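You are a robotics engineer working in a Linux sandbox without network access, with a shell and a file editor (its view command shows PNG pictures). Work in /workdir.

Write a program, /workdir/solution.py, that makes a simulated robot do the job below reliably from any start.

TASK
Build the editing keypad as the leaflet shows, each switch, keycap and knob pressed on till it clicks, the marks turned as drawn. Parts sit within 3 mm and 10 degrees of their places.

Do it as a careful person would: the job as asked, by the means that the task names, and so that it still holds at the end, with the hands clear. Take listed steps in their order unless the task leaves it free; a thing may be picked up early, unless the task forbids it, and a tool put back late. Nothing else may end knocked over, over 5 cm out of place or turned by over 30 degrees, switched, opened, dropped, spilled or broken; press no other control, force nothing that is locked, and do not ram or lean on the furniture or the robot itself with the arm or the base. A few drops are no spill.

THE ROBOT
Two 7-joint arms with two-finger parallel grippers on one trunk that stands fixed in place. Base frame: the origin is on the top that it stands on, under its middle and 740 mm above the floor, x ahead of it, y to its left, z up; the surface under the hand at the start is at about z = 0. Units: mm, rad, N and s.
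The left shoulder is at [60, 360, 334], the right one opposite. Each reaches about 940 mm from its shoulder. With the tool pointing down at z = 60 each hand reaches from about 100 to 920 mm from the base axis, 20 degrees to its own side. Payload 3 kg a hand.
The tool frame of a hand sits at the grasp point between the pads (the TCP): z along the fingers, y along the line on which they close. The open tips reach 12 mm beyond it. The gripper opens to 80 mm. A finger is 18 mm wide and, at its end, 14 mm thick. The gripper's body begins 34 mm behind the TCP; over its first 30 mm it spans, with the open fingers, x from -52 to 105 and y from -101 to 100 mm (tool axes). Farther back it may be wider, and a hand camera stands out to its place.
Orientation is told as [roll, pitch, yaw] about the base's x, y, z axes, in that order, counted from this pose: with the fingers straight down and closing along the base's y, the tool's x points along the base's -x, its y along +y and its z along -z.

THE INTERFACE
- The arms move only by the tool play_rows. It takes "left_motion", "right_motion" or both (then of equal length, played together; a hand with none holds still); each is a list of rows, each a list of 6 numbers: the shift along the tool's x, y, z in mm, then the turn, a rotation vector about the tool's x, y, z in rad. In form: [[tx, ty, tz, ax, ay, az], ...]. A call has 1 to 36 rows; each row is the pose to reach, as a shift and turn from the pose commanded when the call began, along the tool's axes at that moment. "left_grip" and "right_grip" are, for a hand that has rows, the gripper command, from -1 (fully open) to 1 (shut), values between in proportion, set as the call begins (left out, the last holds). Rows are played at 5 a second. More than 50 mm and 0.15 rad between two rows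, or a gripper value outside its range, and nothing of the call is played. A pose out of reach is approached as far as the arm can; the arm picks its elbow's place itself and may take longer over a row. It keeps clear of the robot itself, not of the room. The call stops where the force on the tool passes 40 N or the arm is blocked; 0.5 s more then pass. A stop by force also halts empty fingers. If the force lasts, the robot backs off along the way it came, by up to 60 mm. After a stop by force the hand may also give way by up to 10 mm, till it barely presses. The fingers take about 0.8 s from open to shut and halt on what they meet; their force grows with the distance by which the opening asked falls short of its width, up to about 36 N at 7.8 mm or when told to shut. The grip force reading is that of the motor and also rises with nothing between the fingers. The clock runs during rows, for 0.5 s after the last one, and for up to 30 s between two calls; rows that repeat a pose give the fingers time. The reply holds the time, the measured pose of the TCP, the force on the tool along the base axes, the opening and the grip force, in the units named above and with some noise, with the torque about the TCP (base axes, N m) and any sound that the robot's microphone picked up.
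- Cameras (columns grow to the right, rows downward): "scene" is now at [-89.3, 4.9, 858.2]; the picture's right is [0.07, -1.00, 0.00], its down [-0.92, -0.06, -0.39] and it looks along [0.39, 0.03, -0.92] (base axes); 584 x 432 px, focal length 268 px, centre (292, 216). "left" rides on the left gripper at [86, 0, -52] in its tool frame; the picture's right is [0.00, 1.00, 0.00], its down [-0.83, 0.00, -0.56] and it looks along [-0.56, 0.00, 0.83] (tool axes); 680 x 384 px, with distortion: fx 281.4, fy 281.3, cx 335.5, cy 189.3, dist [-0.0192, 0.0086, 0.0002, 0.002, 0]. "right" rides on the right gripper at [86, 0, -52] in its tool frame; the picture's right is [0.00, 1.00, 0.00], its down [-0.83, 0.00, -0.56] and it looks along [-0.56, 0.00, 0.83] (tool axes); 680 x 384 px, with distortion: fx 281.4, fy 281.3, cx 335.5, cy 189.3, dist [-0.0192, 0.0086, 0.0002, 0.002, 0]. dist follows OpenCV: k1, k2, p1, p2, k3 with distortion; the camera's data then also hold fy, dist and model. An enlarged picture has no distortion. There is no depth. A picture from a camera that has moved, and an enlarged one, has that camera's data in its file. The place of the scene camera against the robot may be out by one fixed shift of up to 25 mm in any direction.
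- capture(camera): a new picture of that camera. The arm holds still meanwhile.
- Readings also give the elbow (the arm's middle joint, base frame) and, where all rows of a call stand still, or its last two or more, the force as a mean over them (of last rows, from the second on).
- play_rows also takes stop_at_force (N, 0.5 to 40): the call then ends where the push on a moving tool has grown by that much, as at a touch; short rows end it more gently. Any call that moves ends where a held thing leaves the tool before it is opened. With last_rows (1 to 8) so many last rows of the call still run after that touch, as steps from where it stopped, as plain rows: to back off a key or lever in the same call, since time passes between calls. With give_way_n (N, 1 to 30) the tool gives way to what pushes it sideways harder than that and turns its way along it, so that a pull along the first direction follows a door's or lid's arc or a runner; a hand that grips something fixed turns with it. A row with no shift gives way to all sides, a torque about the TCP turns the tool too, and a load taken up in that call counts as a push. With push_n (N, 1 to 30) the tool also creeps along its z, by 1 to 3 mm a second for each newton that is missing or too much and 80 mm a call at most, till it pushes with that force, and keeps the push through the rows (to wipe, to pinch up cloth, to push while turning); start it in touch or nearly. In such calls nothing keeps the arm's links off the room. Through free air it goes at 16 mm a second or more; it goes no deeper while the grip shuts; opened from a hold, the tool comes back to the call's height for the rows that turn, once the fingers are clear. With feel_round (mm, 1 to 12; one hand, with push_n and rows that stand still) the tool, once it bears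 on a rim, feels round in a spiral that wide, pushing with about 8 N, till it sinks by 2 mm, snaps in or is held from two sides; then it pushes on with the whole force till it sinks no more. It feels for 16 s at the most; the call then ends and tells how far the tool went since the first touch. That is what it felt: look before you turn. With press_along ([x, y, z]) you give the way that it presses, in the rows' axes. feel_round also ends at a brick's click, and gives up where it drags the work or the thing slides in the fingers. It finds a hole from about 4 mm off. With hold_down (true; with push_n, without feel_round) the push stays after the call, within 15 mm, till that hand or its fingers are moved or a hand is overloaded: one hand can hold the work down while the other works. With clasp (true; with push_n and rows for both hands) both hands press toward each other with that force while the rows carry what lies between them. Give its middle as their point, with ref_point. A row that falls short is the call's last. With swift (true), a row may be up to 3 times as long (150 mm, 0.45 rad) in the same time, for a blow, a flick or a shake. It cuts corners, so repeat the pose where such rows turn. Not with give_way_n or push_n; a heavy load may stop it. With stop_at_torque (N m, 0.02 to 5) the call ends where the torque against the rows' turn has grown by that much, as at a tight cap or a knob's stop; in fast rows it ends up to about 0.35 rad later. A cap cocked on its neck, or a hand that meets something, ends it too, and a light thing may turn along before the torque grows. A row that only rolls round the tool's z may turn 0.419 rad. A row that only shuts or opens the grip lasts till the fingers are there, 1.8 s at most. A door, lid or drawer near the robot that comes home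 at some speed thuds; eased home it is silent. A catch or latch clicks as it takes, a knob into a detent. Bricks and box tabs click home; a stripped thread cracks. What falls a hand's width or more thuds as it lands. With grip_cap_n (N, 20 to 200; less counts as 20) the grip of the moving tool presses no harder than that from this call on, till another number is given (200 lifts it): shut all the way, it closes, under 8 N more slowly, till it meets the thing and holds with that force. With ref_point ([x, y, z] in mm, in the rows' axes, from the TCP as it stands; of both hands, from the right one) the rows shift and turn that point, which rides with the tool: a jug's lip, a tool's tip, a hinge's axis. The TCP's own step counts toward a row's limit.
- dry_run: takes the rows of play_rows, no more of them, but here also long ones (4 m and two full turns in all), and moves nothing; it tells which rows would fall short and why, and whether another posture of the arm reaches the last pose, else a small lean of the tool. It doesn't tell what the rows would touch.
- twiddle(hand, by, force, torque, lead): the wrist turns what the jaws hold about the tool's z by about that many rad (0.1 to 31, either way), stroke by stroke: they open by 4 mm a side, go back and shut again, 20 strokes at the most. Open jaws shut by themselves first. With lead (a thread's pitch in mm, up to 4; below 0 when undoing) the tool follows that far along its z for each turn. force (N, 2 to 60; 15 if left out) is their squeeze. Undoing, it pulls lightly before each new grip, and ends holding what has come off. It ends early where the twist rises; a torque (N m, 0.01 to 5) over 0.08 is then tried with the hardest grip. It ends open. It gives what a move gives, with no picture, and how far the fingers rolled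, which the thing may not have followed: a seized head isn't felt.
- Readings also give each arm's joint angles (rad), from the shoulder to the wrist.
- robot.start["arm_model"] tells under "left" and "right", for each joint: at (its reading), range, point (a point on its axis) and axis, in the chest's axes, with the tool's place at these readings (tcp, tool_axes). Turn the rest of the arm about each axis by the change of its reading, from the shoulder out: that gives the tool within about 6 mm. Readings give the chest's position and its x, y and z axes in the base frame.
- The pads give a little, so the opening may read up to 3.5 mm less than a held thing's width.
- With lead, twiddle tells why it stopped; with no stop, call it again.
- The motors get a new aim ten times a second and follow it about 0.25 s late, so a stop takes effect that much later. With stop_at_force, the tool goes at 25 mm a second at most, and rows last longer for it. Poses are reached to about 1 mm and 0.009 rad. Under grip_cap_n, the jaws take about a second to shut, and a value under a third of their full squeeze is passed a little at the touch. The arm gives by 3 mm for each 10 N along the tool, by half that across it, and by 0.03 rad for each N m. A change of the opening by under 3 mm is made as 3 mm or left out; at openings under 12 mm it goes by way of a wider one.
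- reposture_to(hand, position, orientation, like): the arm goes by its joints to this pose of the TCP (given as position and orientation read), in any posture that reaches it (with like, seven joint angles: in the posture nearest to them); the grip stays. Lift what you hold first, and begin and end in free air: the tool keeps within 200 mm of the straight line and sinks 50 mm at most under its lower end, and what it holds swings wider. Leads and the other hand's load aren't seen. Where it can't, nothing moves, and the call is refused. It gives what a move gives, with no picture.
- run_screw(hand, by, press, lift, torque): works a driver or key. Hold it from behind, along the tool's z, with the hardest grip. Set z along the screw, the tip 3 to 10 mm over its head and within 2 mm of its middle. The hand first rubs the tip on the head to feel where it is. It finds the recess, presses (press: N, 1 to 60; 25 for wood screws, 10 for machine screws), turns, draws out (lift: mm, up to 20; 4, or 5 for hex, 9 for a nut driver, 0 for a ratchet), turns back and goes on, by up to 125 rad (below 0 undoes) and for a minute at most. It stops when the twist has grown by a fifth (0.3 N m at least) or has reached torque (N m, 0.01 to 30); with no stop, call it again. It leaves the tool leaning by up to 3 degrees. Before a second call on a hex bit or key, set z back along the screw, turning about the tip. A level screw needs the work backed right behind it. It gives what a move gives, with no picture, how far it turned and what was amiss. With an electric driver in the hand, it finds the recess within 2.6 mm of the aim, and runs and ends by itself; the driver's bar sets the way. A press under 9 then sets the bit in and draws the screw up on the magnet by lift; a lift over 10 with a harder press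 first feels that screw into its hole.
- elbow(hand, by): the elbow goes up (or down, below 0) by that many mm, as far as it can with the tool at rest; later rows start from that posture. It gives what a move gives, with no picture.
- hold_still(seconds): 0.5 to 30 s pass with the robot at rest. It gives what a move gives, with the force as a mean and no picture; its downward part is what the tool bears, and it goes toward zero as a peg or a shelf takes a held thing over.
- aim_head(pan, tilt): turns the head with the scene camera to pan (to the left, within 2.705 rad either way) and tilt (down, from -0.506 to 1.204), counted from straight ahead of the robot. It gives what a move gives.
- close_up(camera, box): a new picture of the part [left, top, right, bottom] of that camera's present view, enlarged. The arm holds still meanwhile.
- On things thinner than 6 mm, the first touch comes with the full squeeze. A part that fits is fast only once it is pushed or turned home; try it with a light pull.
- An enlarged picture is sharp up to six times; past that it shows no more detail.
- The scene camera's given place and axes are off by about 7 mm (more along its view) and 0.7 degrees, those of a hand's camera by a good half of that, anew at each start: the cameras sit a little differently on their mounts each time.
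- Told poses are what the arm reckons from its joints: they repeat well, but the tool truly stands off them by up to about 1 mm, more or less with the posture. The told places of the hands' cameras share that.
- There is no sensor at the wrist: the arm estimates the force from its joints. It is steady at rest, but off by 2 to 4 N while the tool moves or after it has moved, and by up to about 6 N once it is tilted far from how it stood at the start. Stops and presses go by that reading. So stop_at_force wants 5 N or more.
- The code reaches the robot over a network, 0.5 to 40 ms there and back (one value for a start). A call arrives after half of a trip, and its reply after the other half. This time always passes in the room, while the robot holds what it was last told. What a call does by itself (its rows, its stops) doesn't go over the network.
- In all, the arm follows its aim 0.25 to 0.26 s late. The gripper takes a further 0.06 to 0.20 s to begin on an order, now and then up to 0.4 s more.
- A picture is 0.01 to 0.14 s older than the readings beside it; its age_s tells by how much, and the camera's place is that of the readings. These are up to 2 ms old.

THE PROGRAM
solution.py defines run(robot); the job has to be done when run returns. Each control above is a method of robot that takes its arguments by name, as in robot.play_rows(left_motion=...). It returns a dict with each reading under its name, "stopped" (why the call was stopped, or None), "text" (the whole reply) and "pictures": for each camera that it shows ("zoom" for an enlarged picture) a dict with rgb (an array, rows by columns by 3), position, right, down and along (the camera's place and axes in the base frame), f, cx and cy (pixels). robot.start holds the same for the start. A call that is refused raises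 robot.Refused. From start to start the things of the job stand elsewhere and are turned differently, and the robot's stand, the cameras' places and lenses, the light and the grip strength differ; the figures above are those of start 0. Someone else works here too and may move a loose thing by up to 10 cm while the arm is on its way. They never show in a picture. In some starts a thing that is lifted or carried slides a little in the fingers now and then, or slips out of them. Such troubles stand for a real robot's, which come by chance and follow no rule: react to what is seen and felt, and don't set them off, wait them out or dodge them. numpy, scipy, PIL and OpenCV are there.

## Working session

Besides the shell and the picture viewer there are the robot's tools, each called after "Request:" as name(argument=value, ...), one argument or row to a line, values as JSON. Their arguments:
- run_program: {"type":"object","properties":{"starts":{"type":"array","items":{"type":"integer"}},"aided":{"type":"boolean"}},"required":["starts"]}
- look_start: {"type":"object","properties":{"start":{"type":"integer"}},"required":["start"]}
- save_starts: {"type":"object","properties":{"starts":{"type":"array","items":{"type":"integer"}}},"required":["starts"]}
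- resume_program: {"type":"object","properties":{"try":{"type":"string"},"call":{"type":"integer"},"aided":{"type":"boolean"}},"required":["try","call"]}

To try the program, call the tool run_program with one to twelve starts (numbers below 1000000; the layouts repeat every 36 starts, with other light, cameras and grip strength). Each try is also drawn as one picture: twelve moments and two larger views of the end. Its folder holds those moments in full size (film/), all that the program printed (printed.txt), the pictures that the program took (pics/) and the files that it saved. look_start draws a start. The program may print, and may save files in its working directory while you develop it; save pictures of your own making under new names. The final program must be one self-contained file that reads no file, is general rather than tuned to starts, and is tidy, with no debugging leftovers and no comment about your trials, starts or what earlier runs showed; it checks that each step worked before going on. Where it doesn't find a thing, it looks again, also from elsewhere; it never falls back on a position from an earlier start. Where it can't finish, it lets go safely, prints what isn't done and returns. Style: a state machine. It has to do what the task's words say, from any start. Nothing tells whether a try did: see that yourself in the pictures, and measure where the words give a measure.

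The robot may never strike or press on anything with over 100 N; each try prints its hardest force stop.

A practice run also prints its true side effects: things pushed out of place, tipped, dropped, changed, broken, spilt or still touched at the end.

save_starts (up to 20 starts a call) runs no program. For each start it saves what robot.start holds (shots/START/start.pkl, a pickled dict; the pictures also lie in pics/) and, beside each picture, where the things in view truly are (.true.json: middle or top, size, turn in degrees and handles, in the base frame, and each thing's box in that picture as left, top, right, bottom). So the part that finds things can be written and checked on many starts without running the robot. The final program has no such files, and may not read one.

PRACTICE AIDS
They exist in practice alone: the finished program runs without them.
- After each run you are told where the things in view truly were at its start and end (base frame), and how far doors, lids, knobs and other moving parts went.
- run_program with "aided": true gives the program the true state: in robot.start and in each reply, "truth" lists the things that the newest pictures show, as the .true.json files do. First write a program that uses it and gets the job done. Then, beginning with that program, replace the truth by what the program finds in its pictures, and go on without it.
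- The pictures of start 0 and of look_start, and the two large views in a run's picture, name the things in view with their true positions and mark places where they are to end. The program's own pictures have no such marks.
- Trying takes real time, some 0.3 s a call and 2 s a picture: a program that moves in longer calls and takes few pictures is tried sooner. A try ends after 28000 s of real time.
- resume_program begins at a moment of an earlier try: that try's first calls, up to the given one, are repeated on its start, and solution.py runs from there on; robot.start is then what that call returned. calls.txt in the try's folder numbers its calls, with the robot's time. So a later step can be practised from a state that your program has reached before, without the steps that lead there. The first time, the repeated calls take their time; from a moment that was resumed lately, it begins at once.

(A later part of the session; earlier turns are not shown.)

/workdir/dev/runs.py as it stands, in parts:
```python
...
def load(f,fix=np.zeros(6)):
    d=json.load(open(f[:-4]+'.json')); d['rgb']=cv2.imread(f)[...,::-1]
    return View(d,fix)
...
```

Request:
run_program(
  starts=[126,119,156,162,155,192,151,152,145,157,160,163],
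)

```text
start 126: the program ran to its end; ended at 1322 s after 1213 calls; force stops 0; side effects: none; picture: runs/034_start126/film.png
truly, at the start (base frame, mm): keypad case middle [152.0, 163.0, 19.0], turned 9.0 degrees; white keycap middle [309.0, 233.0, 5.0], turned 112.0 degrees; key switch middle [456.0, 356.0, 8.0], turned 81.0 degrees; green keycap middle [436.0, 240.0, 5.0], turned 18.0 degrees; yellow keycap middle [221.0, 30.0, 5.0], turned 90.0 degrees; key switch middle [282.0, 84.0, 8.0], turned 81.0 degrees; black keycap middle [399.0, 112.0, 5.0], turned -173.0 degrees; purple keycap middle [319.0, 110.0, 5.0], turned -143.0 degrees; key switch middle [498.0, 432.0, 8.0], turned 32.0 degrees; red keycap middle [322.0, -14.0, 5.0], turned 2.0 degrees; blue keycap middle [360.0, 225.0, 5.0], turned -146.0 degrees; pink keycap middle [259.0, 21.0, 5.0], turned -174.0 degrees; orange keycap middle [148.0, -113.0, 5.0], turned 1.0 degrees; knurled knob middle [249.0, -64.0, 9.0], turned 35.0 degrees; leaflet middle [586.0, 98.0, 133.0], turned -92.0 degrees
truly, at the end (base frame, mm): keypad case middle [196.0, 142.0, 19.0], turned 24.0 degrees; key switch middle [190.0, 162.0, 27.0], turned -65.0 degrees; white keycap middle [122.0, 131.0, 36.0], turned 24.0 degrees; green keycap middle [145.0, 142.0, 36.0], turned 24.0 degrees; yellow keycap middle [167.0, 152.0, 36.0], turned 24.0 degrees; black keycap middle [190.0, 162.0, 36.0], turned -155.0 degrees; key switch middle [140.0, 91.0, 27.0], turned -156.0 degrees; purple keycap middle [213.0, 173.0, 36.0], turned 25.0 degrees; red keycap middle [140.0, 91.0, 36.0], turned 25.0 degrees; key switch middle [186.0, 112.0, 27.0], turned -66.0 degrees; blue keycap middle [163.0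, 102.0, 36.0], turned -156.0 degrees; pink keycap middle [186.0, 112.0, 36.0], turned -156.0 degrees; key switch middle [167.0, 152.0, 27.0], turned 114.0 degrees; orange keycap middle [208.0, 122.0, 36.0], turned 115.0 degrees; knurled knob middle [267.0, 149.0, 35.0], turned 54.0 degrees; knurled knob middle [248.0, 189.0, 35.0], turned 29.0 degrees
The keypad is built.

start 119: the program ran to its end; ended at 859 s after 844 calls; force stops 4, the hardest at 40 N; side effects: none; picture: runs/034_start119/film.png
truly, at the start (base frame, mm): keypad case middle [188.0, -76.0, 19.0], turned 88.0 degrees; white keycap middle [450.0, -158.0, 5.0], turned -7.0 degrees; yellow keycap middle [427.0, 22.0, 5.0], turned -109.0 degrees; black keycap middle [397.0, -220.0, 5.0], turned 111.0 degrees; key switch middle [433.0, 134.0, 8.0], turned -15.0 degrees; red keycap middle [506.0, -221.0, 5.0], turned 162.0 degrees; blue keycap middle [416.0, -259.0, 5.0], turned -108.0 degrees; pink keycap middle [463.0, -93.0, 5.0], turned -20.0 degrees; orange keycap middle [73.0, -183.0, 5.0], turned -59.0 degrees; knurled knob middle [382.0, -12.0, 9.0], turned -120.0 degrees; knurled knob middle [240.0, -260.0, 9.0], turned -4.0 degrees; leaflet middle [606.0, 27.0, 133.0], turned -90.0 degrees
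truly, at the end (base frame, mm): keypad case middle [189.0, -72.0, 19.0], turned 89.0 degrees; white keycap middle [166.0, -143.0, 36.0], turned 89.0 degrees; green keycap middle [167.0, -118.0, 36.0], turned 89.0 degrees; black keycap middle [168.0, -68.0, 36.0], turned 89.0 degrees; purple keycap middle [169.0, -43.0, 36.0], turned 89.0 degrees; key switch middle [169.0, -43.0, 27.0], turned -91.0 degrees; red keycap middle [210.0, -144.0, 36.0], turned 89.0 degrees; blue keycap middle [211.0, -119.0, 36.0], turned -91.0 degrees; pink keycap middle [212.0, -94.0, 36.0], turned -91.0 degrees; knurled knob middle [170.0, -4.0, 35.0], turned -121.0 degrees; knurled knob middle [214.0, -5.0, 35.0], turned -8.0 degrees
The keypad is built.

start 156: the program ran to its end; ended at 1736 s after 1447 calls; force stops 2, the hardest at 40 N; side effects: none; picture: runs/034_start156/film.png
truly, at the start (base frame, mm): keypad case middle [139.0, 194.0, 19.0], turned -111.0 degrees; purple keycap middle [186.0, -162.0, 5.0], turned 115.0 degrees; pink keycap middle [36.0, -117.0, 5.0], turned -104.0 degrees; orange keycap middle [5.0, 90.0, 5.0], turned 42.0 degrees; knurled knob middle [296.0, 235.0, 9.0], turned -18.0 degrees; knurled knob middle [349.0, 190.0, 9.0], turned -149.0 degrees; leaflet middle [497.0, 145.0, 133.0], turned -90.0 degrees
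truly, at the end (base frame, mm): keypad case middle [223.0, 128.0, 19.0], turned -81.0 degrees; key switch middle [248.0, 104.0, 27.0], turned 9.0 degrees; yellow keycap middle [240.0, 154.0, 36.0], turned -81.0 degrees; black keycap middle [244.0, 129.0, 36.0], turned -81.0 degrees; key switch middle [201.0, 122.0, 27.0], turned 9.0 degrees; purple keycap middle [248.0, 104.0, 36.0], turned -81.0 degrees; key switch middle [197.0, 146.0, 27.0], turned -171.0 degrees; pink keycap middle [197.0, 146.0, 36.0], turned -80.0 degrees; orange keycap middle [201.0, 122.0, 36.0], turned 99.0 degrees; knurled knob middle [254.0, 66.0, 35.0], turned 106.0 degrees; knurled knob middle [211.0, 59.0, 35.0], turned -79.0 degrees
The keypad is built.

start 162: the program ran to its end; ended at 1825 s after 1383 calls; force stops 1, the hardest at 40 N; side effects: none; picture: runs/034_start162/film.png
truly, at the start (base frame, mm): keypad case middle [152.0, 163.0, 19.0], turned 9.0 degrees; key switch middle [456.0, 356.0, 8.0], turned 81.0 degrees; green keycap middle [436.0, 240.0, 5.0], turned 18.0 degrees; yellow keycap middle [221.0, 30.0, 5.0], turned 90.0 degrees; key switch middle [498.0, 432.0, 8.0], turned 32.0 degrees; red keycap middle [322.0, -14.0, 5.0], turned 2.0 degrees; pink keycap middle [259.0, 21.0, 5.0], turned -174.0 degrees; orange keycap middle [148.0, -113.0, 5.0], turned 1.0 degrees; knurled knob middle [249.0, -64.0, 9.0], turned 35.0 degrees; leaflet middle [586.0, 98.0, 133.0], turned -92.0 degrees
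truly, at the end (base frame, mm): keypad case middle [196.0, 149.0, 19.0], turned 26.0 degrees; key switch middle [190.0, 169.0, 27.0], turned 116.0 degrees; white keycap middle [309.0, 233.0, 5.0], turned 112.0 degrees; green keycap middle [436.0, 240.0, 5.0], turned 18.0 degrees; key switch middle [167.0, 158.0, 27.0], turned 116.0 degrees; yellow keycap middle [226.0, 23.0, 5.0], turned 105.0 degrees; key switch middle [141.0, 97.0, 27.0], turned 26.0 degrees; purple keycap middle [319.0, 110.0, 5.0], turned -143.0 degrees; key switch middle [186.0, 119.0, 27.0], turned 26.0 degrees; key switch middle [209.0, 130.0, 27.0], turned -64.0 degrees; blue keycap middle [360.0, 225.0, 5.0], turned -146.0 degrees; key switch middle [212.0, 180.0, 27.0], turned 116.0 degrees; pink keycap middle [259.0, 21.0, 5.0], turned -174.0 degrees; orange keycap middle [148.0, -113.0, 5.0], turned 1.0 degrees; knurled knob middle [249.0, -64.0, 9.0], turned 35.0 degrees
Not done: white keycap, green keycap, yellow keycap, black keycap, purple keycap, red keycap, blue keycap, pink keycap, orange keycap, knob 1, knob 2

start 155: the program ran to its end; ended at 2585 s after 2039 calls; force stops 2, the hardest at 40 N; side effects: none; picture: runs/034_start155/film.png
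truly, at the start (base frame, mm): keypad case middle [188.0, -76.0, 19.0], turned 88.0 degrees; white keycap middle [450.0, -158.0, 5.0], turned -7.0 degrees; green keycap middle [268.0, 86.0, 5.0], turned 46.0 degrees; yellow keycap middle [427.0, 22.0, 5.0], turned -109.0 degrees; black keycap middle [397.0, -220.0, 5.0], turned 111.0 degrees; purple keycap middle [363.0, -117.0, 5.0], turned 170.0 degrees; key switch middle [433.0, 134.0, 8.0], turned -15.0 degrees; red keycap middle [506.0, -221.0, 5.0], turned 162.0 degrees; blue keycap middle [416.0, -259.0, 5.0], turned -108.0 degrees; pink keycap middle [463.0, -93.0, 5.0], turned -20.0 degrees; orange keycap middle [73.0, -183.0, 5.0], turned -59.0 degrees; knurled knob middle [382.0, -12.0, 9.0], turned -120.0 degrees; knurled knob middle [240.0, -260.0, 9.0], turned -4.0 degrees; leaflet middle [606.0, 27.0, 133.0], turned -90.0 degrees
truly, at the end (base frame, mm): keypad case middle [189.0, -76.0, 19.0], turned 88.0 degrees; key switch middle [167.0, -97.0, 27.0], turned 178.0 degrees; key switch middle [211.0, -98.0, 27.0], turned -1.0 degrees; green keycap middle [166.0, -122.0, 36.0], turned 88.0 degrees; key switch middle [212.0, -73.0, 27.0], turned 178.0 degrees; key switch middle [210.0, -123.0, 27.0], turned -2.0 degrees; black keycap middle [168.0, -72.0, 36.0], turned 88.0 degrees; key switch middle [166.0, -122.0, 27.0], turned -2.0 degrees; purple keycap middle [363.0, -117.0, 5.0], turned 170.0 degrees; key switch middle [169.0, -47.0, 27.0], turned -92.0 degrees; key switch middle [210.0, -148.0, 27.0], turned -92.0 degrees; blue keycap middle [210.0, -123.0, 37.0], turned -90.0 degrees; key switch middle [168.0, -72.0, 27.0], turned -2.0 degrees; key switch middle [166.0, -147.0, 27.0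], turned -92.0 degrees; orange keycap middle [73.0, -183.0, 5.0], turned -59.0 degrees; knurled knob middle [382.0, -12.0, 9.0], turned -120.0 degrees
Not done: white keycap, yellow keycap, purple keycap, red keycap, blue keycap, pink keycap, orange keycap, knob 1, knob 2

start 192: the program ran to its end; ended at 1286 s after 1183 calls; force stops 2, the hardest at 40 N; side effects: none; picture: runs/034_start192/film.png
truly, at the start (base frame, mm): keypad case middle [139.0, 194.0, 19.0], turned -111.0 degrees; key switch middle [355.0, 394.0, 8.0], turned -64.0 degrees; white keycap middle [397.0, -143.0, 5.0], turned -11.0 degrees; green keycap middle [272.0, -66.0, 5.0], turned 52.0 degrees; yellow keycap middle [257.0, 158.0, 5.0], turned -51.0 degrees; black keycap middle [206.0, -58.0, 5.0], turned -129.0 degrees; purple keycap middle [186.0, -162.0, 5.0], turned 115.0 degrees; red keycap middle [257.0, -130.0, 5.0], turned -42.0 degrees; blue keycap middle [269.0, 114.0, 5.0], turned 66.0 degrees; pink keycap middle [36.0, -117.0, 5.0], turned -104.0 degrees; orange keycap middle [5.0, 90.0, 5.0], turned 42.0 degrees; knurled knob middle [296.0, 235.0, 9.0], turned -18.0 degrees; knurled knob middle [349.0, 190.0, 9.0], turned -149.0 degrees; leaflet middle [497.0, 145.0, 133.0], turned -90.0 degrees
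truly, at the end (base frame, mm): keypad case middle [213.0, 142.0, 19.0], turned -127.0 degrees; key switch middle [212.0, 107.0, 27.0], turned -127.0 degrees; white keycap middle [273.0, 186.0, 36.0], turned -128.0 degrees; key switch middle [223.0, 193.0, 27.0], turned 143.0 degrees; green keycap middle [258.0, 167.0, 36.0], turned -128.0 degrees; key switch middle [208.0, 173.0, 27.0], turned 143.0 degrees; yellow keycap middle [243.0, 147.0, 36.0], turned 53.0 degrees; key switch middle [258.0, 167.0, 27.0], turned 143.0 degrees; black keycap middle [227.0, 127.0, 36.0], turned -128.0 degrees; key switch middle [273.0, 186.0, 27.0], turned -128.0 degrees; purple keycap middle [212.0, 107.0, 36.0], turned -127.0 degrees; red keycap middle [238.0, 213.0, 36.0], turned -37.0 degrees; key switch middle [192.0, 154.0, 27.0], turned 143.0 degrees; blue keycap middle [223.0, 193.0, 36.0], turned -38.0 degrees; key switch middle [227.0, 127.0, 27.0], turned -38.0 degrees; pink keycap middle [208.0, 173.0, 36.0], turned -127.0 degrees
The keypad is built.

start 151: the program ran to its end; ended at 1361 s after 1218 calls; force stops 0; side effects: none; picture: runs/034_start151/film.png
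truly, at the start (base frame, mm): keypad case middle [228.0, 258.0, 19.0], turned -112.0 degrees; white keycap middle [415.0, 184.0, 5.0], turned -178.0 degrees; green keycap middle [538.0, -72.0, 5.0], turned 160.0 degrees; yellow keycap middle [389.0, 307.0, 5.0], turned 118.0 degrees; key switch middle [462.0, 165.0, 8.0], turned 138.0 degrees; purple keycap middle [62.0, 125.0, 5.0], turned 167.0 degrees; red keycap middle [423.0, -46.0, 5.0], turned 37.0 degrees; key switch middle [461.0, 398.0, 8.0], turned 79.0 degrees; blue keycap middle [378.0, 68.0, 5.0], turned 24.0 degrees; key switch middle [419.0, 495.0, 8.0], turned -133.0 degrees; pink keycap middle [386.0, 113.0, 5.0], turned -133.0 degrees; key switch middle [420.0, 456.0, 8.0], turned -164.0 degrees; orange keycap middle [202.0, -172.0, 5.0], turned 168.0 degrees; knurled knob middle [316.0, 95.0, 9.0], turned 80.0 degrees; knurled knob middle [351.0, -42.0, 9.0], turned 29.0 degrees; leaflet middle [604.0, 185.0, 133.0], turned -89.0 degrees
truly, at the end (base frame, mm): keypad case middle [272.0, 222.0, 19.0], turned -121.0 degrees; key switch middle [314.0, 251.0, 27.0], turned -121.0 degrees; white keycap middle [327.0, 273.0, 36.0], turned -120.0 degrees; key switch middle [327.0, 273.0, 27.0], turned 149.0 degrees; green keycap middle [314.0, 251.0, 36.0], turned -121.0 degrees; key switch middle [301.0, 230.0, 27.0], turned 59.0 degrees; yellow keycap middle [301.0, 230.0, 36.0], turned -120.0 degrees; black keycap middle [288.0, 208.0, 36.0], turned 59.0 degrees; key switch middle [288.0, 208.0, 27.0], turned 149.0 degrees; purple keycap middle [275.0, 187.0, 36.0], turned -121.0 degrees; key switch middle [275.0, 187.0, 27.0], turned -121.0 degrees; red keycap middle [289.0, 295.0, 36.0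], turned 60.0 degrees; blue keycap middle [276.0, 274.0, 36.0], turned 59.0 degrees; pink keycap middle [263.0, 252.0, 36.0], turned -121.0 degrees; orange keycap middle [250.0, 231.0, 36.0], turned -121.0 degrees; knurled knob middle [255.0, 153.0, 35.0], turned 80.0 degrees
The keypad is built.

start 152: the program crashed; ended at 450 s after 330 calls; force stops 9, the hardest at 48 N; side effects: none; picture: runs/034_start152/film.png
truly, at the start (base frame, mm): keypad case middle [187.0, -74.0, 19.0], turned -23.0 degrees; red keycap middle [267.0, 52.0, 5.0], turned 1.0 degrees; pink keycap middle [196.0, -218.0, 5.0], turned -33.0 degrees; knurled knob middle [318.0, 102.0, 9.0], turned 60.0 degrees; knurled knob middle [59.0, -219.0, 9.0], turned -28.0 degrees; leaflet middle [599.0, 61.0, 133.0], turned -92.0 degrees
truly, at the end (base frame, mm): keypad case middle [185.0, -75.0, 19.0], turned -23.0 degrees; white keycap middle [242.0, 168.0, 5.0], turned 100.0 degrees; key switch middle [247.0, 136.0, 8.0], turned 170.0 degrees; yellow keycap middle [372.0, -320.0, 5.0], turned 121.0 degrees; key switch middle [185.0, 237.0, 8.0], turned 77.0 degrees; black keycap middle [219.0, 66.0, 5.0], turned 19.0 degrees; red keycap middle [256.0, 54.0, 5.0], turned -28.0 degrees; key switch middle [127.0, 111.0, 8.0], turned 122.0 degrees; blue keycap middle [257.0, 85.0, 5.0], turned 11.0 degrees; key switch middle [300.0, 292.0, 8.0], turned 161.0 degrees; key switch middle [268.0, 34.0, 8.0], turned -80.0 degrees; orange keycap middle [274.0, -9.0, 5.0], turned -174.0 degrees; knurled knob middle [243.0, 102.0, 9.0], turned 34.0 degrees; knurled knob middle [59.0, -219.0, 9.0], turned -28.0 degrees
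Traceback (most recent call last):
  File "solution.py", line 2045, in run
    Builder(robot).run()
    ~~~~~~~~~~~~~~~~~~^^
  File "solution.py", line 1667, in run
    state = state()
  File "solution.py", line 1716, in find_case
    log("    scene", bench.right_edge, self.scene_fix[:3], np.degrees(self.scene_fix[3:]), "leaflet", bench.leaflet.p, float(np.degrees(bench.leaflet.yaw)))  #DBG
                                                                                                      ^^^^^^^^^^^^^^^
AttributeError: 'NoneType' object has no attribute 'p'

start 145: the program crashed; ended at 410 s after 357 calls; force stops 53, the hardest at 72 N; side effects: none; picture: runs/034_start145/film.png
truly, at the start (base frame, mm): keypad case middle [169.0, -67.0, 19.0], turned -128.0 degrees; white keycap middle [374.0, -93.0, 5.0], turned 157.0 degrees; black keycap middle [497.0, -252.0, 5.0], turned 2.0 degrees; red keycap middle [430.0, -176.0, 5.0], turned -113.0 degrees; knurled knob middle [302.0, 152.0, 9.0], turned -141.0 degrees; knurled knob middle [364.0, -245.0, 9.0], turned -60.0 degrees; leaflet middle [588.0, -4.0, 133.0], turned -89.0 degrees
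truly, at the end (base frame, mm): keypad case middle [85.0, -56.0, 19.0], turned -109.0 degrees; key switch middle [139.0, 237.0, 8.0], turned 47.0 degrees; white keycap middle [138.0, -89.0, 5.0], turned 161.0 degrees; green keycap middle [131.0, -109.0, 5.0], turned -109.0 degrees; key switch middle [144.0, -71.0, 8.0], turned -20.0 degrees; yellow keycap middle [151.0, -53.0, 5.0], turned 161.0 degrees; black keycap middle [487.0, -266.0, 5.0], turned -30.0 degrees; purple keycap middle [177.0, 48.0, 5.0], turned -104.0 degrees; key switch middle [147.0, 90.0, 8.0], turned 41.0 degrees; red keycap middle [109.0, -173.0, 5.0], turned -109.0 degrees; key switch middle [182.0, 68.0, 8.0], turned 77.0 degrees; knurled knob middle [155.0, -266.0, 9.0], turned -13.0 degrees
Traceback (most recent call last):
  File "solution.py", line 2045, in run
    Builder(robot).run()
    ~~~~~~~~~~~~~~~~~~^^
  File "solution.py", line 1667, in run
    state = state()
  File "solution.py", line 1716, in find_case
    log("    scene", bench.right_edge, self.scene_fix[:3], np.degrees(self.scene_fix[3:]), "leaflet", bench.leaflet.p, float(np.degrees(bench.leaflet.yaw)))  #DBG
                                                                                                      ^^^^^^^^^^^^^^^
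AttributeError: 'NoneType' object has no attribute 'p'

start 157: the program ran to its end; ended at 1939 s after 1710 calls; force stops 3, the hardest at 40 N; side effects: none; picture: runs/034_start157/film.png
truly, at the start (base frame, mm): keypad case middle [216.0, 152.0, 19.0], turned -82.0 degrees; green keycap middle [405.0, -142.0, 5.0], turned 167.0 degrees; purple keycap middle [377.0, 81.0, 5.0], turned 116.0 degrees; key switch middle [415.0, 253.0, 8.0], turned -70.0 degrees; pink keycap middle [33.0, -184.0, 5.0], turned -176.0 degrees; knurled knob middle [312.0, 198.0, 9.0], turned 178.0 degrees; knurled knob middle [106.0, -18.0, 9.0], turned -20.0 degrees; leaflet middle [545.0, 263.0, 133.0], turned -92.0 degrees
truly, at the end (base frame, mm): keypad case middle [226.0, 136.0, 19.0], turned -90.0 degrees; key switch middle [247.0, 158.0, 27.0], turned 90.0 degrees; white keycap middle [248.0, 208.0, 36.0], turned -91.0 degrees; key switch middle [248.0, 183.0, 27.0], turned -1.0 degrees; green keycap middle [248.0, 183.0, 36.0], turned -91.0 degrees; key switch middle [204.0, 183.0, 27.0], turned 0.0 degrees; yellow keycap middle [247.0, 158.0, 36.0], turned 89.0 degrees; key switch middle [203.0, 158.0, 27.0], turned 180.0 degrees; black keycap middle [247.0, 133.0, 36.0], turned 89.0 degrees; key switch middle [248.0, 208.0, 27.0], turned 89.0 degrees; purple keycap middle [247.0, 108.0, 36.0], turned -90.0 degrees; key switch middle [247.0, 108.0, 27.0], turned 0.0 degrees; red keycap middle [204.0, 208.0, 36.0], turned -90.0 degrees; key switch middle [247.0, 133.0, 27.0], turned -90.0 degrees; blue keycap middle [204.0, 183.0, 36.0], turned -91.0 degrees; key switch middle [203.0, 133.0, 27.0], turned 90.0 degrees
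Not done: knob 1

start 160: the program ran to its end; ended at 1817 s after 1618 calls; force stops 109, the hardest at 74 N; side effects: none; picture: runs/034_start160/film.png
truly, at the start (base frame, mm): keypad case middle [239.0, 6.0, 19.0], turned 6.0 degrees; white keycap middle [398.0, 37.0, 5.0], turned -35.0 degrees; green keycap middle [185.0, -179.0, 5.0], turned -136.0 degrees; yellow keycap middle [323.0, -134.0, 5.0], turned -49.0 degrees; black keycap middle [177.0, 158.0, 5.0], turned -105.0 degrees; red keycap middle [345.0, -174.0, 5.0], turned -71.0 degrees; blue keycap middle [267.0, -168.0, 5.0], turned 60.0 degrees; key switch middle [77.0, 248.0, 8.0], turned -122.0 degrees; pink keycap middle [415.0, -113.0, 5.0], turned -101.0 degrees; orange keycap middle [352.0, 95.0, 5.0], turned 9.0 degrees; knurled knob middle [366.0, 343.0, 9.0], turned 108.0 degrees; knurled knob middle [235.0, -99.0, 9.0], turned 131.0 degrees; leaflet middle [587.0, 49.0, 133.0], turned -89.0 degrees
truly, at the end (base frame, mm): keypad case middle [211.0, 6.0, 19.0], turned 0.0 degrees; key switch middle [164.0, 27.0, 27.0], turned 0.0 degrees; white keycap middle [360.0, 131.0, 5.0], turned 0.0 degrees; key switch middle [189.0, 27.0, 27.0], turned -90.0 degrees; green keycap middle [184.0, -181.0, 5.0], turned -135.0 degrees; key switch middle [139.0, -17.0, 27.0], turned -90.0 degrees; yellow keycap middle [189.0, 27.0, 36.0], turned -180.0 degrees; key switch middle [214.0, 27.0, 27.0], turned 180.0 degrees; black keycap middle [177.0, 158.0, 5.0], turned -105.0 degrees; purple keycap middle [320.0, -136.0, 5.0], turned 87.0 degrees; key switch middle [239.0, 27.0, 27.0], turned 180.0 degrees; red keycap middle [382.0, -199.0, 5.0], turned 0.0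 degrees; key switch middle [164.0, -17.0, 27.0], turned -90.0 degrees; blue keycap middle [164.0, -17.0, 36.0], turned 90.0 degrees; key switch middle [189.0, -17.0, 27.0], turned 90.0 degrees; pink keycap middle [380.0, -139.0, 5.0], turned -97.0 degrees
Not done: white keycap, green keycap, black keycap, purple keycap, red keycap, pink keycap, orange keycap, knob 1, knob 2

start 163: the program ran to its end; ended at 1201 s after 1086 calls; force stops 2, the hardest at 40 N; side effects: none; picture: runs/034_start163/film.png
truly, at the start (base frame, mm): keypad case middle [284.0, 177.0, 19.0], turned -82.0 degrees; white keycap middle [456.0, 71.0, 5.0], turned 0.0 degrees; green keycap middle [418.0, -166.0, 5.0], turned -167.0 degrees; key switch middle [445.0, 318.0, 8.0], turned -24.0 degrees; yellow keycap middle [383.0, 131.0, 5.0], turned 32.0 degrees; key switch middle [426.0, 446.0, 8.0], turned -155.0 degrees; black keycap middle [286.0, -12.0, 5.0], turned -51.0 degrees; key switch middle [474.0, 525.0, 8.0], turned 96.0 degrees; purple keycap middle [374.0, 209.0, 5.0], turned -7.0 degrees; red keycap middle [189.0, 80.0, 5.0], turned 51.0 degrees; blue keycap middle [171.0, 225.0, 5.0], turned 127.0 degrees; key switch middle [396.0, 274.0, 8.0], turned -108.0 degrees; pink keycap middle [402.0, -55.0, 5.0], turned 46.0 degrees; key switch middle [430.0, 208.0, 8.0], turned -108.0 degrees; knurled knob middle [225.0, 330.0, 9.0], turned 117.0 degrees; knurled knob middle [357.0, 12.0, 9.0], turned 127.0 degrees
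truly, at the end (base frame, mm): keypad case middle [369.0, 136.0, 19.0], turned -105.0 degrees; key switch middle [395.0, 152.0, 27.0], turned -15.0 degrees; white keycap middle [408.0, 200.0, 36.0], turned -105.0 degrees; green keycap middle [401.0, 176.0, 36.0], turned -105.0 degrees; yellow keycap middle [395.0, 152.0, 36.0], turned 75.0 degrees; black keycap middle [388.0, 128.0, 36.0], turned -15.0 degrees; purple keycap middle [382.0, 104.0, 36.0], turned -104.0 degrees; red keycap middle [365.0, 212.0, 36.0], turned 75.0 degrees; blue keycap middle [359.0, 188.0, 36.0], turned -105.0 degrees; key switch middle [382.0, 104.0, 27.0], turned -105.0 degrees; pink keycap middle [352.0, 164.0, 36.0], turned 75.0 degrees; key switch middle [388.0, 128.0, 27.0], turned 165.0 degrees; orange keycap middle [346.0, 139.0, 36.0], turned 75.0 degrees; knurled knob middle [329.0, 78.0, 35.0], turned -169.0 degrees; knurled knob middle [372.0, 66.0, 35.0], turned 127.0 degrees
The keypad is built.
```

```bash
cd /workdir; for s in 152 145 160; do echo == $s; head -7 runs/034_start$s/log.txt | cut -c1-260; head -12 runs/034_start$s/calls.txt | tr '\n' ';'; python - <<EOF
import json,numpy as np
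for side in('left','right'):
    j=json.load(open(f'runs/034_start$s/pics/000_{side}.json')); print(side,np.round(np.array(j['position'])+(86,0,-52)),end=' ')
print()
EOF
done
```

```text
== 152
clear_view 0.00
   . left 1.00 stopped in row 3 (left hand): the arm was blocked; the commanded pose is now the measured one None [669.4  48.  271.2] [ 0.7  0.  -0.4] 80.10
find_case 11.10
   . left 16.30 stopped in row 3 (left hand): the force on the tool passed its limit at 43 N (the readings are from after the stop); the commanded pose is now the measured one None [314.  -13.1 213. ] [-0.4 -3.4  2.5] 80.10
   . left 18.00 stopped in row 6 (left hand): the force on the tool passed its limit at 41 N (the readings are from after the stop); the commanded pose is now the measured one None [268.1 -42.8 200. ] [ 0.8 -1.7  0.9] 80.10
   ASTRAY [-0.2   2.37 -5.5  -0.02 -0.01 -0.  ] [ 1.08 -0.07  0.14  2.66 -0.01  0.55 -0.08] {'stopped': None, "left joints allow a turn about the tool's z of": [3.491, -2.094], 'stops so far': '3, the hardest at 43 N'}
   . left 21.00 stopped in row 4 (left hand): the force on the tool passed its limit at 40 N (the readings are from after the stop); the commanded pose is now the measured one None [203.  -44.4 160.7] [ 1.4 -1.1  0.6] 80.10
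1 1.0 s play_rows;2 3.1 s play_rows;3 4.7 s play_rows;4 6.0 s play_rows;5 7.3 s reposture_to;6 8.3 s aim_head;7 8.3 s capture;8 11.1 s reposture_to;9 11.1 s capture;10 11.9 s close_up;11 15.3 s reposture_to;12 15.3 s dry_run;left [669.  48. 268.] right [ 498. -457.  279.] 
== 145
clear_view 0.00
   . left 2.20 stopped in row 9 (left hand): the arm was blocked (hand on something outside); the commanded pose is now the measured one None [671.4   8.2 270.8] [-1.7 -0.4  0.2] 80.00
   . left 3.30 stopped in row 3 (left hand): the force on the tool passed its limit at 40 N (the readings are from after the stop); the commanded pose is now the measured one None [621.1   8.3 270.7] [-1.3 -0.1  0.1] 80.00
   . left 10.70 stopped (left hand): the arm was blocked; the commanded pose is now the measured one None [624.8  54.  270.6] [-1.8  0.3  0.3] 80.00
find_case 10.70
   . left 13.30 stopped (left hand): the force on the tool passed its limit at 40 N (the readings are from after the stop); the commanded pose is now the measured one None [387.  -10.9 230.8] [-1.1  2.4  4.2] 80.00
   . left 14.70 stopped in row 5 (left hand): the force on the tool passed its limit at 53 N (the readings are from after the stop); the commanded pose is now the measured one None [336.2 -27.4 231.1] [ 1.6 -0.7  0. ] 80.00
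1 2.2 s play_rows;2 3.3 s play_rows;3 5.8 s play_rows;4 6.9 s play_rows;5 8.6 s reposture_to;6 9.6 s aim_head;7 9.6 s capture;8 10.7 s reposture_to;9 10.7 s capture;10 11.4 s close_up;11 13.3 s reposture_to;12 13.4 s dry_run;left [674.   7. 249.] right [ 450. -356.  251.] 
== 160
clear_view 0.00
   . left 1.90 stopped in row 7 (left hand): the arm was blocked (hand on something outside); the commanded pose is now the measured one None [651.9 141.6 271. ] [ 0.7  0.3 -1.9] 79.90
   . left 2.70 stopped in row 2 (left hand): the arm was blocked (hand on something outside); the commanded pose is now the measured one None [648.2 142.3 271.2] [ 1.4  0.7 -0.8] 79.90
   . left 10.40 stopped (left hand): the arm was blocked; the commanded pose is now the measured one None [646.5 161.5 271. ] [ 0.9  0.6 -2.4] 79.90
find_case 10.40
    case [241.62   4.8   -2.37] 6.10 [ 11.62 -11.87  -2.37]
    case [236.83   4.38  -2.37] 6.40 [-4.79 -0.42  0.01]
1 1.9 s play_rows;2 2.7 s play_rows;3 5.2 s play_rows;4 6.7 s play_rows;5 8.2 s reposture_to;6 9.4 s aim_head;7 9.4 s capture;8 10.4 s reposture_to;9 10.4 s capture;10 11.1 s close_up;11 14.5 s reposture_to;12 14.6 s dry_run;left [653. 142. 254.] right [ 538. -407.  255.] 
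```

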